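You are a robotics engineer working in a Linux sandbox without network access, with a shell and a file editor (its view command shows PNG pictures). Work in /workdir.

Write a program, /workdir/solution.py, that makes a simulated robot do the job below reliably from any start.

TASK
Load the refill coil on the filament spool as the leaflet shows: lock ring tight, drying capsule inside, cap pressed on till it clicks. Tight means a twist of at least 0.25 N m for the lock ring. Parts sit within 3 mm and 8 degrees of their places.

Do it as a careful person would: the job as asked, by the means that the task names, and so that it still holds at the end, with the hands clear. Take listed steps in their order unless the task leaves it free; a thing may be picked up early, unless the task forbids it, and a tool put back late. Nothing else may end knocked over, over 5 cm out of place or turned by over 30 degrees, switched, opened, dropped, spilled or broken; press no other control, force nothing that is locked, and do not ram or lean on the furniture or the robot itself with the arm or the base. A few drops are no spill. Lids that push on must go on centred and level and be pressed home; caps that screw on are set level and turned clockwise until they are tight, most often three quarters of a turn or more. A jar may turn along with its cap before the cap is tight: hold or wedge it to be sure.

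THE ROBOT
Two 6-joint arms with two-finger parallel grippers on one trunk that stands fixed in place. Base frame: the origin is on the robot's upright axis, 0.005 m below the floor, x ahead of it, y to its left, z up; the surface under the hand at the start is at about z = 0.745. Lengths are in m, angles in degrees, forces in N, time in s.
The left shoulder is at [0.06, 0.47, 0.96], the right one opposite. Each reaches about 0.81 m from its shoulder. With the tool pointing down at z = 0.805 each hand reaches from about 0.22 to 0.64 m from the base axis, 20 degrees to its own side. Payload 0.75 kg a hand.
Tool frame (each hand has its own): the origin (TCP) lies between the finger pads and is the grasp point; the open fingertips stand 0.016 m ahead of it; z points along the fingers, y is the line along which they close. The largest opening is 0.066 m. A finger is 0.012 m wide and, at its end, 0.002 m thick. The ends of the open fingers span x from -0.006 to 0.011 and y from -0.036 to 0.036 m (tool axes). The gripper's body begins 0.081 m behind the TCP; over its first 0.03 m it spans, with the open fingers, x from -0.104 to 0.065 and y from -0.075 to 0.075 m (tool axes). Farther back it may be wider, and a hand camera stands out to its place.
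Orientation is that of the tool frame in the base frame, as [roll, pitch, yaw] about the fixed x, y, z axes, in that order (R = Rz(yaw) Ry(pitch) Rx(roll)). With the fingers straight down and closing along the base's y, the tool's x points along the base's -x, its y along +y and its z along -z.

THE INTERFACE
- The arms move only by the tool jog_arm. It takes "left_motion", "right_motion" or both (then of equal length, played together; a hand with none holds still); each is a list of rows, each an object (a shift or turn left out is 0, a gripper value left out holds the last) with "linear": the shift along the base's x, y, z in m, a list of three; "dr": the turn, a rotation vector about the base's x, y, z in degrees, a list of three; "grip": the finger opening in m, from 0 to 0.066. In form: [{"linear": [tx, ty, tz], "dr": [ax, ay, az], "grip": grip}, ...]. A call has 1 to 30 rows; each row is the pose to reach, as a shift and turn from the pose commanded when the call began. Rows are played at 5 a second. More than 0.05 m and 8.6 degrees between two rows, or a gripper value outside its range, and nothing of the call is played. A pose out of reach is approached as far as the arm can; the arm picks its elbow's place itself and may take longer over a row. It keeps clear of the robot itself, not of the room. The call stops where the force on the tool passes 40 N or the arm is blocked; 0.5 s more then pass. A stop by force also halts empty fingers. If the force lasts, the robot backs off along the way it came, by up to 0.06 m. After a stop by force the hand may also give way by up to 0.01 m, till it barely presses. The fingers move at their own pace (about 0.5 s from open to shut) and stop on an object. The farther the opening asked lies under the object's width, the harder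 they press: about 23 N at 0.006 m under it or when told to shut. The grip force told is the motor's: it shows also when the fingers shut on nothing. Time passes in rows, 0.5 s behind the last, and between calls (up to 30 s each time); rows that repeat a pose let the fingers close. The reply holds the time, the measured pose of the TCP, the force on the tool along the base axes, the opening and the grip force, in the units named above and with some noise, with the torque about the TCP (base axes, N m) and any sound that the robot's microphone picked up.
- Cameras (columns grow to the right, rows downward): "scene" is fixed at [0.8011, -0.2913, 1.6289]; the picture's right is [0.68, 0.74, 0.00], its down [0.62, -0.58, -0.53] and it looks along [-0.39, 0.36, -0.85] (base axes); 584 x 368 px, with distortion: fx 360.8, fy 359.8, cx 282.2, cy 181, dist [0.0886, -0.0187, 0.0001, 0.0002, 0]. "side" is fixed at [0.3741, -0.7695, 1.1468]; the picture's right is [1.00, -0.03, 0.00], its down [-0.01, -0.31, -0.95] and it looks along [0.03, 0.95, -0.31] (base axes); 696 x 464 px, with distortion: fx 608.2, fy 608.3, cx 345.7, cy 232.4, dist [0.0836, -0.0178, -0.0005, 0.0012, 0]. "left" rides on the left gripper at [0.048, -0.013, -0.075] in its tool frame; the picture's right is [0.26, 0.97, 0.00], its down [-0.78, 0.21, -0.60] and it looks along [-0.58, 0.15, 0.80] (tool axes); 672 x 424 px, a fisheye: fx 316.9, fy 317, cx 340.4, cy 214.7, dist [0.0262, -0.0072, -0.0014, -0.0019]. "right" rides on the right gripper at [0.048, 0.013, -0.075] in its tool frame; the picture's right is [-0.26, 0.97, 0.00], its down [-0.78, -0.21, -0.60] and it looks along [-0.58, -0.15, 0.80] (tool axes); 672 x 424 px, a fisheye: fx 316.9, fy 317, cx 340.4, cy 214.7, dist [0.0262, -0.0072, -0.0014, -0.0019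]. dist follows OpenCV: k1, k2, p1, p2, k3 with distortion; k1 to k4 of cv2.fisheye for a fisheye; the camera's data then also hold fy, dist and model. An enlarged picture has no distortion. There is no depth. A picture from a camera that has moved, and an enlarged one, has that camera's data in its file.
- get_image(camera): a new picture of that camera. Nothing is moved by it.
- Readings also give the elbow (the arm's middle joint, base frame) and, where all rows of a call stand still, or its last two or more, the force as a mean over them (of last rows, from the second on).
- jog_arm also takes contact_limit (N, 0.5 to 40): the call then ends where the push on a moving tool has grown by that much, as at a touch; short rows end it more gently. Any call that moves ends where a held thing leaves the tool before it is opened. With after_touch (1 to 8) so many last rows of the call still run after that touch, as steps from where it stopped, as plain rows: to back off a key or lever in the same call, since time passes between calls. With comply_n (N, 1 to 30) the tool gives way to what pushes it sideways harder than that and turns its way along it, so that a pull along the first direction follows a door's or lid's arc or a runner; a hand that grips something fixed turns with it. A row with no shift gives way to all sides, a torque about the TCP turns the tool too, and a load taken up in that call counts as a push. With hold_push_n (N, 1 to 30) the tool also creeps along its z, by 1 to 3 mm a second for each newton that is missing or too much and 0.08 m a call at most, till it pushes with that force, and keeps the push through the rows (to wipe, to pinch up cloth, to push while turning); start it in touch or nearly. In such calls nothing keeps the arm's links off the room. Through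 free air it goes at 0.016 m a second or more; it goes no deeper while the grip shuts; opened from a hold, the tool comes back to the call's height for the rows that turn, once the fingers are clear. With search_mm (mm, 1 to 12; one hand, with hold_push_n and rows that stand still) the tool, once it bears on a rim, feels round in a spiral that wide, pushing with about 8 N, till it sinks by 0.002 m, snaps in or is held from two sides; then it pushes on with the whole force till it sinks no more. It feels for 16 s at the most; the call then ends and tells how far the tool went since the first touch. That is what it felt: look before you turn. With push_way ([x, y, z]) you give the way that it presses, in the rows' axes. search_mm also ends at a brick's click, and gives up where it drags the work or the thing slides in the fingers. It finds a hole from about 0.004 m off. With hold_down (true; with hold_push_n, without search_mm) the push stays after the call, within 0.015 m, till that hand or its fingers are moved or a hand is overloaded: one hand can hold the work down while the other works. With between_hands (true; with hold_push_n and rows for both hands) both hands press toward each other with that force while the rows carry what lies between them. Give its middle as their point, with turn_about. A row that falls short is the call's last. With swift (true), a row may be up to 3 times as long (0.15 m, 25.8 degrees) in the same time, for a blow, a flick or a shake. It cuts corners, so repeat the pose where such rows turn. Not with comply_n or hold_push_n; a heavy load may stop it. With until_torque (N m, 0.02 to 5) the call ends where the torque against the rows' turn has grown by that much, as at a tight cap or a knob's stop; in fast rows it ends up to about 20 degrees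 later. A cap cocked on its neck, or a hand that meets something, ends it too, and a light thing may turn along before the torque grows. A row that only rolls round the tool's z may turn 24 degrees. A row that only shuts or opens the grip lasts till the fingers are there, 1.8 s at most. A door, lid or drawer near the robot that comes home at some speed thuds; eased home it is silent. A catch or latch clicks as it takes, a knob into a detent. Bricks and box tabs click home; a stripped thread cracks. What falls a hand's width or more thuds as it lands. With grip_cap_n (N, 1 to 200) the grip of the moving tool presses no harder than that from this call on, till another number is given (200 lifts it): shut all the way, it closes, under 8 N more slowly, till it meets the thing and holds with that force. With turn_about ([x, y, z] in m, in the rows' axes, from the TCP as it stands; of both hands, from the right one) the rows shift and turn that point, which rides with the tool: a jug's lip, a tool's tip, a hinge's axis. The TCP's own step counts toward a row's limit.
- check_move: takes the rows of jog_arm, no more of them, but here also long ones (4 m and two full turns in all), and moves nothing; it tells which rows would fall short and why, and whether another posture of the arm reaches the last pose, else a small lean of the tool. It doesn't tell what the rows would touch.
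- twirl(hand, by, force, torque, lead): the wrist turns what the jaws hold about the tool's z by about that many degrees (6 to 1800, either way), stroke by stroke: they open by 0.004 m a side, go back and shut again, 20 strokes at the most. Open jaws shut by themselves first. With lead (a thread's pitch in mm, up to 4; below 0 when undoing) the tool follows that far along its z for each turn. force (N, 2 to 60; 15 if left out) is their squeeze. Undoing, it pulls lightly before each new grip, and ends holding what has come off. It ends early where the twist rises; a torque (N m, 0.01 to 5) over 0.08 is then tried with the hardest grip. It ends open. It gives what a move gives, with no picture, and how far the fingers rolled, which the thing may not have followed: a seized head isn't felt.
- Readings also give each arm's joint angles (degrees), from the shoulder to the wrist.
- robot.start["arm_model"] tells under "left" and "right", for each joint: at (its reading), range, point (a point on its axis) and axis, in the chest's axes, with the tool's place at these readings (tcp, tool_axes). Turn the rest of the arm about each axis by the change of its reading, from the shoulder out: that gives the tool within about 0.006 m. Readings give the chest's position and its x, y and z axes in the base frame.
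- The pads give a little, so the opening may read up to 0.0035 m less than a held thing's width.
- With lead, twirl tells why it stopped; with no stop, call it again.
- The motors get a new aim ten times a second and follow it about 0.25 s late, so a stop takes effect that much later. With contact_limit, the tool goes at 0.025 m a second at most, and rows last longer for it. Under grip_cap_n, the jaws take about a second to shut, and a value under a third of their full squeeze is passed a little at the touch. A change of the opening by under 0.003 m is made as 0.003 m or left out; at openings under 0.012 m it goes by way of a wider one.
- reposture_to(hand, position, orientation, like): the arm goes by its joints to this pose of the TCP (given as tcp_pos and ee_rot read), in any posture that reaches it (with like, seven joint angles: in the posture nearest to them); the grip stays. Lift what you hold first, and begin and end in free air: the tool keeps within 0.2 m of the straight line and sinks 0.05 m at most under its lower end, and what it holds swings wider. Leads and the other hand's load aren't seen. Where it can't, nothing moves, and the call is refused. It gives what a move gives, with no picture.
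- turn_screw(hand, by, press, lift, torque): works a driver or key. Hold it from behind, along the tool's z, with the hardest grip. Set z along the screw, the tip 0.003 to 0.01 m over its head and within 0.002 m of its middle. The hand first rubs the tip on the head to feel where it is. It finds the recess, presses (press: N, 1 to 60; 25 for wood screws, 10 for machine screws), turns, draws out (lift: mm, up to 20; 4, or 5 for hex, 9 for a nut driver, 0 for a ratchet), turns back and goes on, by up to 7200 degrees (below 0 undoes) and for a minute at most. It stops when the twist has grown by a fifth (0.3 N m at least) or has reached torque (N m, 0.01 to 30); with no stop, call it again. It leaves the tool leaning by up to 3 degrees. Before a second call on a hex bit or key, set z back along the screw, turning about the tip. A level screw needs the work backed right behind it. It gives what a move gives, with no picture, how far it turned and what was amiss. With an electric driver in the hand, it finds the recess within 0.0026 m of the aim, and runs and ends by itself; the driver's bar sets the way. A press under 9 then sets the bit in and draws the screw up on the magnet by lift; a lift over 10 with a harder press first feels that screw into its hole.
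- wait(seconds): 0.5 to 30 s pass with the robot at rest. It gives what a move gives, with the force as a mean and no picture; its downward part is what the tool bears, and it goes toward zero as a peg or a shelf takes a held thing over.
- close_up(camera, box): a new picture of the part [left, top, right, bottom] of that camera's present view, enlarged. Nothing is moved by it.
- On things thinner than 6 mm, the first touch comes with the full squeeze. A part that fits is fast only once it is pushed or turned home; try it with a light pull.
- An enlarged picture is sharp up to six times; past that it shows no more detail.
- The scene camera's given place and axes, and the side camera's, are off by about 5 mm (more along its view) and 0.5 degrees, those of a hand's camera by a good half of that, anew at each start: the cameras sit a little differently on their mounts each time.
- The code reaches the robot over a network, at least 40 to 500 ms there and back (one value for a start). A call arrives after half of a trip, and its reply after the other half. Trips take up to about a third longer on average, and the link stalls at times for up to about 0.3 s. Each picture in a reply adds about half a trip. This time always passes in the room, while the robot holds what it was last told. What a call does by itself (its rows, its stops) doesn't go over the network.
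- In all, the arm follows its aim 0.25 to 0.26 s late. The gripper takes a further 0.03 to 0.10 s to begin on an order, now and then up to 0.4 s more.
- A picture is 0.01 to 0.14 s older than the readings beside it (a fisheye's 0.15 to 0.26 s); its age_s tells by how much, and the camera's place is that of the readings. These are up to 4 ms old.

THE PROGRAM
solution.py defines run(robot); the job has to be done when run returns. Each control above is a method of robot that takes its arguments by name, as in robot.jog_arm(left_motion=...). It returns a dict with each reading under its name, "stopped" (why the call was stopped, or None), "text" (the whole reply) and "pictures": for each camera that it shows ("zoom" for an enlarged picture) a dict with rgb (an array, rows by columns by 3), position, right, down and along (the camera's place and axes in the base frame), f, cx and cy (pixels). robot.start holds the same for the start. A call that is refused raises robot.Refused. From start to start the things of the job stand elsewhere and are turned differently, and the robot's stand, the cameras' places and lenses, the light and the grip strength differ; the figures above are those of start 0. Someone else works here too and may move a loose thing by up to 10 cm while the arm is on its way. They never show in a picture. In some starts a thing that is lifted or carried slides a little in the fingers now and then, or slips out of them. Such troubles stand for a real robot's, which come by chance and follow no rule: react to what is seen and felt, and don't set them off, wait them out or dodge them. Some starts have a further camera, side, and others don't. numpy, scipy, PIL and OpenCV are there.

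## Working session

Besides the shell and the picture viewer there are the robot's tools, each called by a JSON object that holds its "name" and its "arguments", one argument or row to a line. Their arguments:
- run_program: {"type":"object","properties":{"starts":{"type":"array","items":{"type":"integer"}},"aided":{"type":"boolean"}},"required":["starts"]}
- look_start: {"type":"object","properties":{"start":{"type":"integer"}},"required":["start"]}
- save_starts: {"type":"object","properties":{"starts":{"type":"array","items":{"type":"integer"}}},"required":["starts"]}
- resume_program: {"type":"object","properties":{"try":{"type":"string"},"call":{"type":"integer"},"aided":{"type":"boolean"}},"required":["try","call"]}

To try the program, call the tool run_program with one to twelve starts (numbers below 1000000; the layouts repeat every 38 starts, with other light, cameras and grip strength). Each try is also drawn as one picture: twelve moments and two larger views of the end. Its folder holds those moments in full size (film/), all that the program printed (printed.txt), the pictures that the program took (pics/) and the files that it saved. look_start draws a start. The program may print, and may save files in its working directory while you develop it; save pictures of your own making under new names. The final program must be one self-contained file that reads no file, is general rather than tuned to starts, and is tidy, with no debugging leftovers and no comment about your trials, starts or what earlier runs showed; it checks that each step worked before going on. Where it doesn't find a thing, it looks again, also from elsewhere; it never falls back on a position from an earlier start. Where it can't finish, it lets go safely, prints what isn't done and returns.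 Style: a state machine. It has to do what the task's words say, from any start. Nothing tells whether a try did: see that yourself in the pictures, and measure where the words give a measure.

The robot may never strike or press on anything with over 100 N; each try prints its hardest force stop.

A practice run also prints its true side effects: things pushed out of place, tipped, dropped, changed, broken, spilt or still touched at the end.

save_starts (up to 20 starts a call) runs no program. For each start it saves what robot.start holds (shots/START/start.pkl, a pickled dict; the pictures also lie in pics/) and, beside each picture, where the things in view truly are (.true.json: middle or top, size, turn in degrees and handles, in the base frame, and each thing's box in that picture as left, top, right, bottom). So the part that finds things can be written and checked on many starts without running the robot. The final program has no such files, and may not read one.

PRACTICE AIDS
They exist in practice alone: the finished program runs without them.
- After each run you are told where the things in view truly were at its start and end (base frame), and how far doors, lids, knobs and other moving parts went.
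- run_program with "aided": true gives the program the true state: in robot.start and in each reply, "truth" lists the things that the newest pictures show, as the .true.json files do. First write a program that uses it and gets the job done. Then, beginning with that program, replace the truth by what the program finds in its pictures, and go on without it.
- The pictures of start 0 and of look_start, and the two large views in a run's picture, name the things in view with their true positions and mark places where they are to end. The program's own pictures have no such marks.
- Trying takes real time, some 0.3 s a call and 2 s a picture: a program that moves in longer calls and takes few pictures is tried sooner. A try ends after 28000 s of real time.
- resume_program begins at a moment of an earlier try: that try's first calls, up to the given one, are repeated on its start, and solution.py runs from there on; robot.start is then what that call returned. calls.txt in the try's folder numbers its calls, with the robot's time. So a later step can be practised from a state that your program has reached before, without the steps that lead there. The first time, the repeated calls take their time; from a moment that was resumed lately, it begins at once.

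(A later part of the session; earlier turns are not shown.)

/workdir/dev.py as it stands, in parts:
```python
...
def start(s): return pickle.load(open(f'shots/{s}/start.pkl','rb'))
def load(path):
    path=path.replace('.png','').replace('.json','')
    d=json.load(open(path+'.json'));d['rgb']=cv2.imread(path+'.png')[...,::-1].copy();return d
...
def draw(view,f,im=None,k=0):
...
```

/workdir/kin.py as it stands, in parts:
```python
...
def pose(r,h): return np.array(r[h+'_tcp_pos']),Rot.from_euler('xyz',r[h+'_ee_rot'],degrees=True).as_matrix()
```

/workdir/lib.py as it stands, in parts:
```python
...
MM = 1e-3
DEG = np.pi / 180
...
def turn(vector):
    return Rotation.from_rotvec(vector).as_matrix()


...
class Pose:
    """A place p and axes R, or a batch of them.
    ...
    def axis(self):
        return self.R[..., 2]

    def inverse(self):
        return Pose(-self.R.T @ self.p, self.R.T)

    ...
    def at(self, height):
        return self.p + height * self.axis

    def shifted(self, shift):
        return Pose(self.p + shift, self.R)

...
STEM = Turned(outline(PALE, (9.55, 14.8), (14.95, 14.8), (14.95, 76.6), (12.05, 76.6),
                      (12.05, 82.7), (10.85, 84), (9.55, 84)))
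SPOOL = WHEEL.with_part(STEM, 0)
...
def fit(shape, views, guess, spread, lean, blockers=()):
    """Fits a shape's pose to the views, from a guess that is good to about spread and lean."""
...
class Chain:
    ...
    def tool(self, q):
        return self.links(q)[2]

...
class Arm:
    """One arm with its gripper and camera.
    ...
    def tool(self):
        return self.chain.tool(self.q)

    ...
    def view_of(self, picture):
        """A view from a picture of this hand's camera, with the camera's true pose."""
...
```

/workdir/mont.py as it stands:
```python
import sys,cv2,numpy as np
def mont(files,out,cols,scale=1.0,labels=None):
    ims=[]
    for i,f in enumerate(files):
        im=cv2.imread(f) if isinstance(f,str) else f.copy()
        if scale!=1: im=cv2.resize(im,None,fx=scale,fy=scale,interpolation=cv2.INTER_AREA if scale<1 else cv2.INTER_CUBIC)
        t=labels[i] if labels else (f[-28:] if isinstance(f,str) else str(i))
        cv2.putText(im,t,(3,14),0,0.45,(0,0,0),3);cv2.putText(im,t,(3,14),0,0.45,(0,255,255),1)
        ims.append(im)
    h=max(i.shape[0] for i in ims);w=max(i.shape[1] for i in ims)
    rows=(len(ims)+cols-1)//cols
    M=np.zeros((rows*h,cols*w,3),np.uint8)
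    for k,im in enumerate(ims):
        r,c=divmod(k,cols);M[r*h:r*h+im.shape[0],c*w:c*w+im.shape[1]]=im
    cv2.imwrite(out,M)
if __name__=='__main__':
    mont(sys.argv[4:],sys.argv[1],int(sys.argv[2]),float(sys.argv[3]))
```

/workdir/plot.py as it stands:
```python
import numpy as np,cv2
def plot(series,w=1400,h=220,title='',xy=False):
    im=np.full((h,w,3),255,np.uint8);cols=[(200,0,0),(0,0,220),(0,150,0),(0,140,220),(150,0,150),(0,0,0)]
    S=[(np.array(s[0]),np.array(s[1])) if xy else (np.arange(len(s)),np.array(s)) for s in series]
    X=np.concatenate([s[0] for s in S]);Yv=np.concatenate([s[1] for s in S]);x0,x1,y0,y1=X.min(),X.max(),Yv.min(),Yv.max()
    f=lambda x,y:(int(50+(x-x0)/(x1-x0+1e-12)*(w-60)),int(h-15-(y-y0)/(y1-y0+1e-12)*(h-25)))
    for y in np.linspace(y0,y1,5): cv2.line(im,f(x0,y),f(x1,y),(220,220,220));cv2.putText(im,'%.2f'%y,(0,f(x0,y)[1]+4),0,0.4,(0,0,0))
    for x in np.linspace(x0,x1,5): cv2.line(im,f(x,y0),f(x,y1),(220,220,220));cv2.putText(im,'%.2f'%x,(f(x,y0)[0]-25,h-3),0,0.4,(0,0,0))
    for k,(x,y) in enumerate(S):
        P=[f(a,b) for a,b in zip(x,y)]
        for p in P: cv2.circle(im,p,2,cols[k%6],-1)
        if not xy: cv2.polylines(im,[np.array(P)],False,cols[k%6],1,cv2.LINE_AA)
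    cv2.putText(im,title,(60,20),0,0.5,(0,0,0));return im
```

{"name": "run_program", "arguments": {
  "starts": [0,8,13],
  "aided": true
}}

```text
start 0: the program ran to its end; ended at 167 s after 114 calls; force stops 0; side effects: none; picture: runs/010_start0/film.png
truly, at the start (base frame, m): refill coil middle [0.446, 0.358, 0.773], turned -12.0 degrees; spool flange middle [0.541, -0.153, 0.765], turned -71.0 degrees; drying capsule middle [0.34, 0.167, 0.787], turned -85.0 degrees; lock ring middle [0.345, 0.047, 0.76], turned -85.0 degrees; stem cap middle [0.325, -0.138, 0.766], turned -12.0 degrees; work board middle [0.439, 0.065, 0.756], turned -85.0 degrees; spool half middle [0.484, 0.068, 0.795], turned -85.0 degrees
truly, at the end (base frame, m): refill coil middle [0.446, 0.358, 0.773], turned -12.0 degrees; spool flange middle [0.541, -0.153, 0.765], turned -71.0 degrees; drying capsule middle [0.34, 0.167, 0.787], turned -85.0 degrees; lock ring middle [0.345, 0.047, 0.76], turned -85.0 degrees; stem cap middle [0.325, -0.138, 0.766], turned -12.0 degrees
.74 0.14 1.55]
small [ 1.62 -0.48  2.97]
  small1 [-0.33  0.98 -2.27]
  small2 [-0.32  1.08 -2.08]
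  down [-0.62  1.18 -2.07]
small [ 1.94 -0.84  5.91]
  small1 [-0.24 -0.56 -1.01]
  small2 [-0.24 -0.56 -1.01]
  down [-0.14 -0.46 -0.51]
small [-0.17 -2.67  9.42]
  small1 [-0.04  1.47 -1.92]
  small2 [ 0.36  0.97 -0.42]
  down [0.96 0.57 0.59]
small [-3.69  2.75  4.66]
  small1 [ 0.59  0.66 -0.56]
  small2 [-0.81 -0.25 -0.67]
  down [1.19 0.45 0.23]
small [-0.69 -2.22  3.72]
  small1 [-0.11  0.52 -0.51]
  small2 [-0.41 -0.68  0.19]
  down [-0.51 -0.68  0.89]
small [-0.19  1.67  7.58]
  small1 [-0.1  -1.88  2.41]
  small2 [0.49 0.13 0.12]
  down [-0.19 -0.18  0.61]
right [51.76 30.33 67.18  0.   72.49 -0.  ] 33.6698183089022
  travel [-0.25  0.91  1.4 ]
  glide [-0.85  0.2  -0.5 ]
 fit 0.8282442748091603 434 [  2.38 -16.78  -2.05] [ 2.35  1.5  57.23]
right [ 65.34  44.44  56.42 -26.86  62.95  62.54] 19.55712160163379
  travel [ 0.49 -1.63 -0.3 ]
  glide [-0.5  -0.12 -0.4 ]
 fit 0.8039816232771823 525 [  2.04 -16.34  -0.2 ] [ 2.12  0.   57.26]
right [ 38.18  44.44  56.42  26.86  62.95 -62.54] 19.55712160163379
  travel [ 2.44  0.25 -1.7 ]
  glide [ 1.23 -0.55 -1.09]
 fit 0.8188622754491018 547 [-1.68 -4.73  1.82] [ 3.23  0.9  57.2 ]
right [51.76 35.91 86.79  0.   17.3  -0.  ] 7.299044384151498
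  travel [-1.18  0.43 -1.8 ]
  glide [ 0.51 -0.18 -1.  ]
 fit 0.7700680272108843 566 [ 5.56 -9.97 -3.54] [ 3.02  0.24 57.22]
right [51.76 48.14 59.67 -0.   29.19  0.  ] 15.85509899800565
  travel [-0.8  0.1 -0.2]
  glide [-0.5  -0.19 -0.2 ]
 fit 0.8554216867469879 213 [-0.09 -6.15 -1.78] [ 3.19  0.16 57.21]
small [ 1.05 -0.73 -1.63]
  small1 [-0.06 -0.09  0.04]
  small2 [ 0.34 -0.49  0.24]
  down [-0.56 -0.39 -2.16]
small [-1.92  2.57 11.65]
  small1 [-0.18 -1.26 -4.55]
  small2 [ 0.13 -0.26  0.35]
  down [0.14 0.25 2.55]
small [ 2.22 -0.59  1.98]
  small1 [-0.33 -0.63 -1.27]
  small2 [-0.13 -1.02 -1.57]
  down [-0.34 -0.14 -1.27]
small [1.66 0.48 5.11]
  small1 [-0.35  0.23  2.5 ]
  small2 [-0.73 -0.35 -0.11]
  down [-0.33  0.15 -1.21]
small [ 0.02 -3.27 10.12]
  small1 [-0.44 -1.04 -2.62]
  small2 [-0.63 -0.73 -1.12]
  down [-0.44 -0.35 -0.71]
small [-2.28  3.67  5.96]
  small1 [-0.4   0.15  3.13]
  small2 [-0.71  0.14  1.54]
  down [-0.41  0.74  1.74]
small [ 0.9  -2.5   2.21]
  small1 [ 1.19 -0.1   0.89]
  small2 [0.29 0.6  0.99]
  down [-0.39  0.01 -2.51]
small [-0.31  0.98 10.99]
  small1 [ 0.29 -0.09  1.91]
  small2 [ 0.3  -0.38  1.71]
  down [ 0.6  -0.18  1.61]

start 8: the program ran to its end; ended at 160 s after 114 calls; force stops 0; side effects: none; picture: runs/010_start8/film.png
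truly, at the start (base frame, m): refill coil middle [0.629, 0.2, 0.764], turned 179.0 degrees; spool flange middle [0.587, -0.239, 0.756], turned -119.0 degrees; drying capsule middle [0.476, 0.114, 0.778], turned -96.0 degrees; lock ring middle [0.475, 0.042, 0.751], turned 66.0 degrees; stem cap middle [0.452, 0.177, 0.757], turned 115.0 degrees; work board middle [0.554, -0.004, 0.747], turned -96.0 degrees; spool half middle [0.599, -0.009, 0.786], turned -96.0 degrees
truly, at the end (base frame, m): refill coil middle [0.629, 0.2, 0.764], turned 179.0 degrees; spool flange middle [0.587, -0.239, 0.756], turned -119.0 degrees; drying capsule middle [0.476, 0.114, 0.778], turned -96.0 degrees; lock ring middle [0.475, 0.042, 0.751], turned 66.0 degrees; stem cap middle [0.452, 0.177, 0.757], turned 115.0 degrees
  0.87 -2.14]
small [ 3.15 -1.21  6.66]
  small1 [-0.13 -0.51 -0.57]
  small2 [-0.22 -0.72  0.33]
  down [-0.73  0.29 -1.37]
small [2.04 0.06 5.21]
  small1 [-0.65 -0.16 -0.71]
  small2 [-0.34 -0.16 -0.41]
  down [-1.07  0.57 -1.6 ]
small [ 0.76 -3.69 10.51]
  small1 [-1.44  1.06 -3.52]
  small2 [-0.44 -0.03  0.88]
  down [-0.74  0.58 -1.41]
small [-1.99  2.74  6.66]
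  small1 [-0.3  -0.86  1.33]
  small2 [-1.19 -0.46 -0.57]
  down [-0.41  1.06 -1.86]
small [ 0.91 -2.82  5.81]
  small1 [-0.8   0.71  0.39]
  small2 [-0.4   0.71  0.89]
  down [0.19 0.22 1.69]
small [-0.89  0.77  6.78]
  small1 [ 0.08 -0.37  1.42]
  small2 [-0.61  0.33 -2.18]
  down [-0.91  0.03 -1.98]
right [40.54 36.33 58.6   0.   75.07 -0.  ] 27.674706193650664
  travel [-0.81 -0.71  0.  ]
  glide [-0.7 -0.5  0.8]
 fit 0.8034351145038168 421 [ 6.5  -8.43  5.65] [-3.08  3.39 57.11]
right [ 53.55  51.77  44.34 -25.72  66.96  59.65] 12.230076080969573
  travel [ 0.9   0.54 -0.3 ]
  glide [0.79 0.64 1.5 ]
 fit 0.7565597667638484 519 [ 2.62  8.67 13.5 ] [-3.86  1.37 57.15]
right [ 27.53  51.77  44.34  25.72  66.96 -59.65] 12.230076080969573
  travel [-1.47 -0.57 -3.9 ]
  glide [-0.66 -0.76 -1.9 ]
 fit 0.7653721682847896 473 [ -0.5   -8.72 -12.07] [-2.02  4.04 57.12]
right [40.54 40.92 79.24  0.   19.84 -0.  ] 9.843989215070962
  travel [ 0.39 -0.5  -1.4 ]
  glide [-0.61 -0.41 -1.69]
 fit 0.7646258503401361 562 [-10.11  10.56   0.59] [-2.63  1.84 57.21]
right [40.54 55.31 47.53 -0.   34.15 -0.  ] 8.686171377391451
  travel [-0.41 -1.21 -0.5 ]
  glide [ 0.5  -0.31  1.1 ]
 fit 0.8188976377952756 208 [-5.09  5.26 -0.34] [-2.99  2.1  57.18]
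small [ 0.05 -0.61 -2.94]
  small1 [-0.46  0.21  0.44]
  small2 [-0.86  0.11 -0.06]
  down [-0.27  0.1   1.04]
small [-2.21  2.07  8.44]
  small1 [-0.06  0.34 -0.65]
  small2 [-0.06  0.25 -0.75]
  down [-0.48 -0.67 -3.55]
small [2.84 0.33 8.07]
  small1 [-1.03 -1.32 -2.87]
  small2 [ 0.36 -0.24  1.93]
  down [ 0.26 -0.33  1.23]
small [1.05 0.67 2.61]
  small1 [-1.45 -0.77 -3.31]
  small2 [-0.23  0.04  0.59]
  down [-0.54 -0.27 -2.31]
small [ 0.23 -2.86 11.22]
  small1 [-0.44 -0.25 -0.91]
  small2 [ 0.06  0.16 -0.42]
  down [0.27 0.36 2.18]
small [-3.    2.96  3.07]
  small1 [ 0.09 -0.16  0.03]
  small2 [-0.59 -0.55 -0.67]
  down [-1.11 -1.47 -3.06]
small [ 1.61 -0.3   7.01]
  small1 [-0.5  -0.09  0.38]
  small2 [-1.4   0.01 -0.71]
  down [-1.29 -0.19 -0.51]
small [0.59 1.18 8.99]
  small1 [ 0.   -0.59 -0.49]
  small2 [ 0.4  -0.29 -0.09]
  down [ 0.4  -0.78  0.41]

start 13: the program ran to its end; ended at 174 s after 114 calls; force stops 0; side effects: none; picture: runs/010_start13/film.png
truly, at the start (base frame, m): refill coil middle [0.561, 0.261, 0.775], turned -125.0 degrees; spool flange middle [0.521, -0.19, 0.767], turned -96.0 degrees; drying capsule middle [0.458, 0.131, 0.789], turned -159.0 degrees; lock ring middle [0.399, -0.028, 0.762], turned -102.0 degrees; stem cap middle [0.357, -0.13, 0.768], turned -167.0 degrees; work board middle [0.495, 0.008, 0.758], turned -96.0 degrees; spool half middle [0.54, 0.004, 0.797], turned -96.0 degrees
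truly, at the end (base frame, m): refill coil middle [0.561, 0.261, 0.775], turned -125.0 degrees; spool flange middle [0.521, -0.19, 0.767], turned -96.0 degrees; drying capsule middle [0.458, 0.131, 0.789], turned -159.0 degrees; lock ring middle [0.399, -0.028, 0.762], turned -102.0 degrees; stem cap middle [0.357, -0.13, 0.768], turned -167.0 degrees
small [ 2.63 -0.69  4.88]
  small1 [ 0.46 -0.4  -0.27]
  small2 [-0.03  0.79 -1.17]
  down [-0.53  1.59 -4.07]
small [ 1.85 -1.25  7.91]
  small1 [-0.94  0.14 -0.01]
  small2 [-0.95 -0.15 -0.61]
  down [-0.94 -0.16 -1.31]
small [ 0.63 -2.97 10.22]
  small1 [ 0.56  1.07 -1.61]
  small2 [ 0.78  0.36 -0.22]
  down [-1.73  1.86 -3.42]
small [-1.    1.45  8.67]
  small1 [-0.8  -0.36 -0.07]
  small2 [-1.2   0.15 -1.97]
  down [-1.21 -0.04 -3.26]
small [ 1.71 -1.72  7.21]
  small1 [-0.19  0.81  0.98]
  small2 [-0.4   1.42 -2.21]
  down [-0.41  1.42 -3.11]
small [-0.29 -0.43 11.59]
  small1 [-0.11  0.83 -1.89]
  small2 [ 0.4   0.72 -0.19]
  down [-0.62 -0.97 -0.38]
right [44.64 27.99 70.7   0.   71.31 -0.  ] 36.014721334176805
  travel [ 0.73 -0.01 -0.3 ]
  glide [ 0.13 -0.1  -0.  ]
 fit 0.8084291187739464 422 [-6.78 -4.78 -0.77] [-1.56  3.91 57.14]
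right [ 58.48  41.82  60.87 -27.36  61.44  63.73] 22.17844888351502
  travel [ 0.17  0.59 -0.1 ]
  glide [ 0.07  0.18 -0.2 ]
 fit 0.8056379821958457 543 [2.94 2.51 8.08] [-2.1   4.21 57.1 ]
right [ 30.8   41.82  60.87  27.36  61.44 -63.73] 22.178448883515003
  travel [ 1.33  0.15 -0.09]
  glide [ 0.34 -0.73 -1.9 ]
 fit 0.8198347107438017 496 [-10.23 -10.48  -9.75] [-2.51  3.63 57.13]
right [44.64 34.03 89.87 -0.   16.1  -0.  ] 6.099242530939947
  travel [-0.37  0.21 -0.1 ]
  glide [-0.68  0.61 -0.1 ]
 fit 0.7709815078236131 542 [-10.64   3.9   -4.86] [-2.49  4.38 57.07]
right [44.64 45.6  64.13  0.   27.27 -0.  ] 17.26822531235597
  travel [-1.4  0.4 -0.6]
  glide [-1.1  -0.71 -1.  ]
 fit 0.8369565217391305 231 [-2.43 -4.11 -2.72] [-3.    4.61 57.03]
small [ 1.65 -0.22 -0.84]
  small1 [-0.85  0.02  0.83]
  small2 [-0.65  0.22  1.13]
  down [-0.45  0.01  1.94]
small [-2.03  2.16  7.55]
  small1 [ 0.73 -1.06 -1.15]
  small2 [ 0.93 -0.75  1.25]
  down [-1.67  0.24 -0.45]
small [ 4.03 -0.58  4.97]
  small1 [-0.02 -0.11 -0.18]
  small2 [-0.32  0.28  0.52]
  down [ 0.97 -0.12  1.43]
small [0.34 0.47 2.41]
  small1 [-0.95  0.02 -0.31]
  small2 [-0.93 -0.06 -0.31]
  down [-0.73  0.44  0.79]
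small [ 0.42 -3.57  8.12]
  small1 [ 1.16 -0.34  0.28]
  small2 [-1.12 -0.23 -1.12]
  down [-1.43 -1.43 -4.62]
small [-1.3   4.75  9.87]
  small1 [-0.21 -0.65  1.84]
  small2 [-0.01 -0.16  2.04]
  down [-0.21  0.54  1.74]
small [ 0.71 -2.3   2.21]
  small1 [ 0.88 -0.11  2.19]
  small2 [ 0.79 -0.8   0.69]
  down [-0.39 -1.38 -2.12]
small [-0.31  2.38 10.59]
  small1 [-0.4  -1.48 -3.19]
  small2 [ 0.4  -0.78  0.61]
  down [ 0.1  -0.28 -1.19]
```

```bash
cd /workdir && python3 - <<'E'
from dev import *
from plot import plot
ims=[]
for run in sorted(glob.glob('runs/010_*')):
  data,T,LL=pickle.load(open(run+'/log.pkl','rb'))
  for side in('left','right'):
    L=[l for l in LL if l[0]==side][-26:-2]
    L=[l for l in L if abs(l[2][0]-L[0][2][0])<0.03]
    A=np.degrees([l[1] for l in L]);R=np.degrees([l[2] for l in L]);d=np.diff(R,axis=0);E=(R-A)[1:]
    ims.append(np.hstack([plot([(d[:,j],E[:,j])],w=300,h=160,xy=True,title='%s %s j%d'%(run[14:],side,j+1)) for j in range(5)]))
cv2.imwrite('tmp/p.png',np.vstack(ims))
E
ls runs/010_start8/pics | tr '\n' ' '
```

```text
000_left.json 000_left.png 000_right.json 000_right.png 000_scene.json 000_scene.png 000_side.json 000_side.png 010_left.json 010_left.png 011_zoom.json 011_zoom.png 015_left.json 015_left.png 016_zoom.json 016_zoom.png 020_left.json 020_left.png 021_zoom.json 021_zoom.png 025_left.json 025_left.png 026_zoom.json 026_zoom.png 030_left.json 030_left.png 031_zoom.json 031_zoom.png 036_zoom.json 036_zoom.png 040_zoom.json 040_zoom.png 045_zoom.json 045_zoom.png 050_zoom.json 050_zoom.png 055_zoom.json 055_zoom.png 059_zoom.json 059_zoom.png 064_zoom.json 064_zoom.png 069_zoom.json 069_zoom.png 070_zoom.json 070_zoom.png 071_zoom.json 071_zoom.png 078_right.json 078_right.png 079_zoom.json 079_zoom.png 083_right.json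 083_right.png 084_zoom.json 084_zoom.png 088_right.json 088_right.png 089_zoom.json 089_zoom.png 093_right.json 093_right.png 094_zoom.json 094_zoom.png 097_right.json 097_right.png 098_zoom.json 098_zoom.png 103_zoom.json 103_zoom.png 108_zoom.json 108_zoom.png 113_zoom.json 113_zoom.png 117_zoom.json 117_zoom.png 122_zoom.json 122_zoom.png 126_zoom.json 126_zoom.png 131_zoom.json 131_zoom.png 135_zoom.json 135_zoom.png 
```

View /workdir/tmp/p.png

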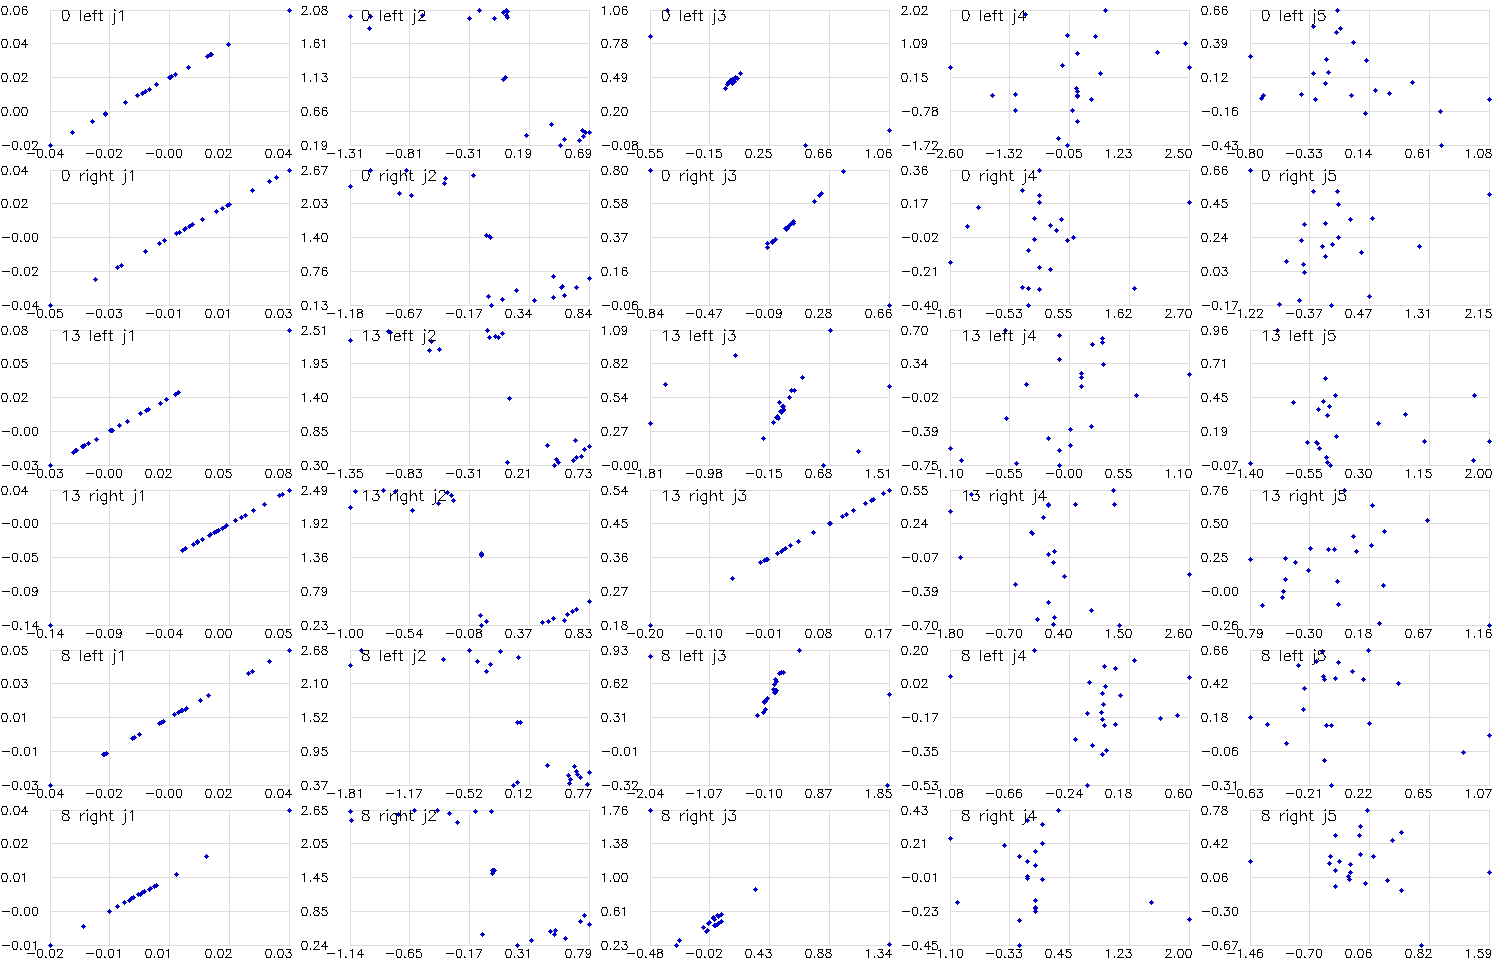

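```bash
cd /workdir && python3 mont.py tmp/m1.png 2 1 runs/010_start8/pics/070_zoom.png runs/010_start8/pics/071_zoom.png runs/010_start13/pics/070_zoom.png runs/010_start0/pics/071_zoom.png; cat > t_stem.py <<'E'
from dev import *
from lib import *
from scipy.optimize import least_squares
ims=[]
for run in sorted(glob.glob('runs/010_*')):
  data,T,LL=pickle.load(open(run+'/log.pkl','rb'))
  spool=Pose(np.array(T['spool half']['centre'])-SPOOL.pivot)
  class Rb: start=start(int(run[14:]))
  S=[]
  for side in('left','right'):
    arm=Arm(Rb,side);P=[]
    for sd,read,pic,z in data:
        if sd!=side: continue
        arm.read=read
        if pic is not None:
            v=arm.view_of(pic);f=fit(SPOOL,[v],spool,15*MM,5*DEG);vz=arm.view_of(z)
            f2=fit(SPOOL,[v,vz],f.pose,1*MM,.5*DEG);S.append((arm,read,arm.tool.inverse()@f2.pose))
            f3=fit(STEM,[vz],f2.pose.shifted([1e-3,1e-3,1e-3]),2*MM,.1*DEG)
            print(side,'raw %.2f both %.2f stem %.2f'%(f.support,f2.support,f3.support),(f.pose.at(.08)-f2.pose.at(.08))@vz.pose.R/MM,(f3.pose.at(.08)-f2.pose.at(.08))@vz.pose.R/MM,(f.pose.axis-f2.pose.axis)/DEG)
            if len(S) in(3,4,5) and run.endswith('8'): ims+=[draw(v,f),cv2.resize(draw(vz,f3),None,fx=.63,fy=.63)]
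        else:
            f3=fit(STEM,[arm.view_of(z)],f2.pose,2*MM,.1*DEG);P.append((f3.pose.at(.08)-f2.pose.at(.08))@vz.pose.R/MM)
    print('  repeat',np.mean(P,0),np.std(P,0))
  def res(x,raw=False):
    o=[]
    for arm,read,L in S:
        y=x[3:15] if arm.side=='left' else x[15:27]
        P=arm.chain.tool(read+y[:6]*DEG)@Pose(y[6:9]*MM,turn(y[9:]*DEG))@L
        o.append(np.r_[(P.at(.05)-spool.at(.05))/MM-x[:3],P.axis[:2]/DEG])
    return np.array(o) if raw else np.r_[np.ravel(np.array(o)/[.5,.5,.5,.15,.15]),x/np.r_[[8]*3,([3]*6+[2]*3+[.3]*3)*2]]
  r=least_squares(res,np.zeros(27));print(run,r.x[:3],'\n',r.x[3:15],'\n',r.x[15:],'rms',res(r.x,True).std(0))
mont(ims,'tmp/m2.png',2)
E
python3 t_stem.py
```

```text
left raw 0.79 both 0.77 stem 0.76 [ 0.1   0.3  -1.19] [ 0.01 -0.01 -0.21] [ 0.52 -0.17  0.01]
left raw 0.80 both 0.76 stem 0.72 [-0.13  0.05  0.04] [ 0.03  0.03 -0.13] [ 0.07 -0.23 -0.01]
left raw 0.75 both 0.74 stem 0.75 [ 0.07  0.23 -0.1 ] [-0.    0.   -0.04] [0.41 0.09 0.03]
left raw 0.73 both 0.73 stem 0.72 [ 0.06  0.18 -0.42] [-0.06 -0.07  0.39] [ 0.15 -0.09  0.  ]
left raw 0.77 both 0.74 stem 0.74 [-0.01  0.27 -0.41] [-0.01 -0.01  0.01] [0.08 0.02 0.  ]
  repeat [-0.59 -0.2   0.11] [0.27 0.07 0.1 ]
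right raw 0.83 both 0.79 stem 0.79 [-0.02  0.32 -1.05] [0.   0.01 0.08] [ 0.23  0.49 -0.02]
right raw 0.80 both 0.79 stem 0.80 [ 0.05  0.49 -0.5 ] [-0.01 -0.05  0.35] [ 0.5  -0.03 -0.02]
right raw 0.82 both 0.82 stem 0.80 [-0.05  0.16 -0.17] [ 0.01 -0.02  0.17] [-0.05  0.36 -0.  ]
right raw 0.77 both 0.63 stem 0.63 [-1.21  1.16 -0.83] [ 0.36  0.03 -0.95] [ 0.74 -0.26 -0.03]
right raw 0.86 both 0.79 stem 0.77 [-0.08 -0.14  0.19] [ 0.    0.01 -0.01] [-0.02  0.09  0.  ]
  repeat [-0.08  0.19  0.1 ] [0.16 0.27 0.22]
runs/010_start0 [ 5.66  0.75 -0.59] 
 [ 1.86 -0.13  0.22 -4.09 -0.62 -0.66  0.18  0.15 -2.99  0.11 -0.13 -0.01] 
 [ 0.29  0.03  0.73 -0.5  -2.71 -2.68 -0.45  2.34  0.23 -0.06 -0.14 -0.03] rms [0.23 0.19 0.18 0.24 0.08]
left raw 0.84 both 0.81 stem 0.78 [ 0.14  0.39 -1.42] [ 0.01  0.   -0.1 ] [ 0.4  -0.23 -0.02]
left raw 0.84 both 0.80 stem 0.73 [-0.09  0.11 -0.34] [-0.02 -0.01  0.15] [ 0.08 -0.21  0.01]
left raw 0.80 both 0.78 stem 0.81 [ 0.28 -0.85 -0.35] [-0.   -0.01  0.1 ] [ 0.36 -0.05 -0.03]
left raw 0.80 both 0.76 stem 0.71 [ 0.03 -0.01 -0.05] [ 0.02 -0.09  0.65] [ 0.15 -0.02 -0.01]
left raw 0.86 both 0.82 stem 0.80 [-0.01 -0.07 -0.02] [ 0.    0.01 -0.01] [ 0.01  0.03 -0.  ]
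  repeat [ 0.28 -0.08  0.24] [0.21 0.15 0.14]
right raw 0.81 both 0.80 stem 0.79 [-0.11  0.37 -1.36] [-0.03 -0.   -0.21] [ 0.35  0.46 -0.02]
right raw 0.81 both 0.80 stem 0.81 [ 0.07  0.15 -0.59] [ 0.02 -0.03  0.18] [0.26 0.1  0.  ]
right raw 0.82 both 0.80 stem 0.74 [-0.09  0.41 -0.46] [ 0.01 -0.02  0.08] [ 0.04  0.37 -0.02]
right raw 0.77 both 0.75 stem 0.70 [-0.14  0.03 -0.1 ] [ 0.08 -0.11  0.52] [ 0.14  0.14 -0.  ]
right raw 0.84 both 0.78 stem 0.78 [-0.03  0.11 -0.32] [ 0.   -0.01  0.02] [ 0.02  0.06 -0.  ]
  repeat [ 0.63 -0.13  0.23] [0.27 0.21 0.08]
runs/010_start13 [3.36 0.89 1.97] 
 [-1.37  0.42 -0.25  4.06 -1.31 -0.88  0.34  4.31  0.42 -0.24 -0.12 -0.01] 
 [-1.14 -0.3   0.39  3.26 -1.25  3.34 -2.52 -3.81  1.02  0.05 -0.13  0.03] rms [0.2  0.16 0.17 0.06 0.05]
left raw 0.85 both 0.82 stem 0.78 [-0.03  0.65 -1.93] [ 0.01 -0.   -0.16] [ 0.52 -0.32 -0.01]
left raw 0.79 both 0.77 stem 0.73 [-0.03  0.31 -0.59] [-0.   -0.03  0.11] [ 0.05 -0.19 -0.01]
left raw 0.79 both 0.70 stem 0.76 [-1.22  1.65 -0.56] [ 0.01  0.03 -0.22] [0.15 0.2  0.02]
left raw 0.81 both 0.75 stem 0.64 [ 0.09  0.05 -0.27] [-0.04 -0.08  0.41] [ 0.11 -0.01  0.  ]
left raw 0.82 both 0.78 stem 0.76 [-0.08  0.21 -0.42] [ 0.   -0.    0.02] [ 0.02 -0.06 -0.  ]
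  repeat [-0.48  0.03  0.19] [0.15 0.13 0.13]
right raw 0.80 both 0.77 stem 0.74 [-0.14  0.58 -2.09] [-0.03 -0.01 -0.24] [ 0.54  0.61 -0.  ]
right raw 0.76 both 0.74 stem 0.73 [ 0.18  0.17 -0.22] [ 0.01 -0.02  0.17] [0.42 0.03 0.03]
right raw 0.77 both 0.77 stem 0.75 [-0.12  0.3  -0.03] [ 0.   -0.01  0.04] [ 0.08  0.46 -0.03]
right raw 0.76 both 0.77 stem 0.78 [-0.07 -0.06 -0.02] [ 0.05 -0.05  0.3 ] [0.12 0.16 0.  ]
right raw 0.82 both 0.77 stem 0.74 [-0.03  0.27 -0.49] [ 0.   -0.01  0.03] [ 0.04  0.11 -0.  ]
  repeat [ 0.46 -0.43 -0.33] [0.23 0.13 0.1 ]
runs/010_start8 [ 1.36 -4.22  2.56] 
 [ 0.99 -0.28  0.01 -3.78 -0.72  0.56 -5.54  0.65  1.5   0.33  0.02  0.01] 
 [-2.24 -0.42  0.47  4.67  0.87 -1.64 -4.17 -0.66  0.54 -0.07  0.12 -0.02] rms [0.1  0.16 0.35 0.05 0.05]
```

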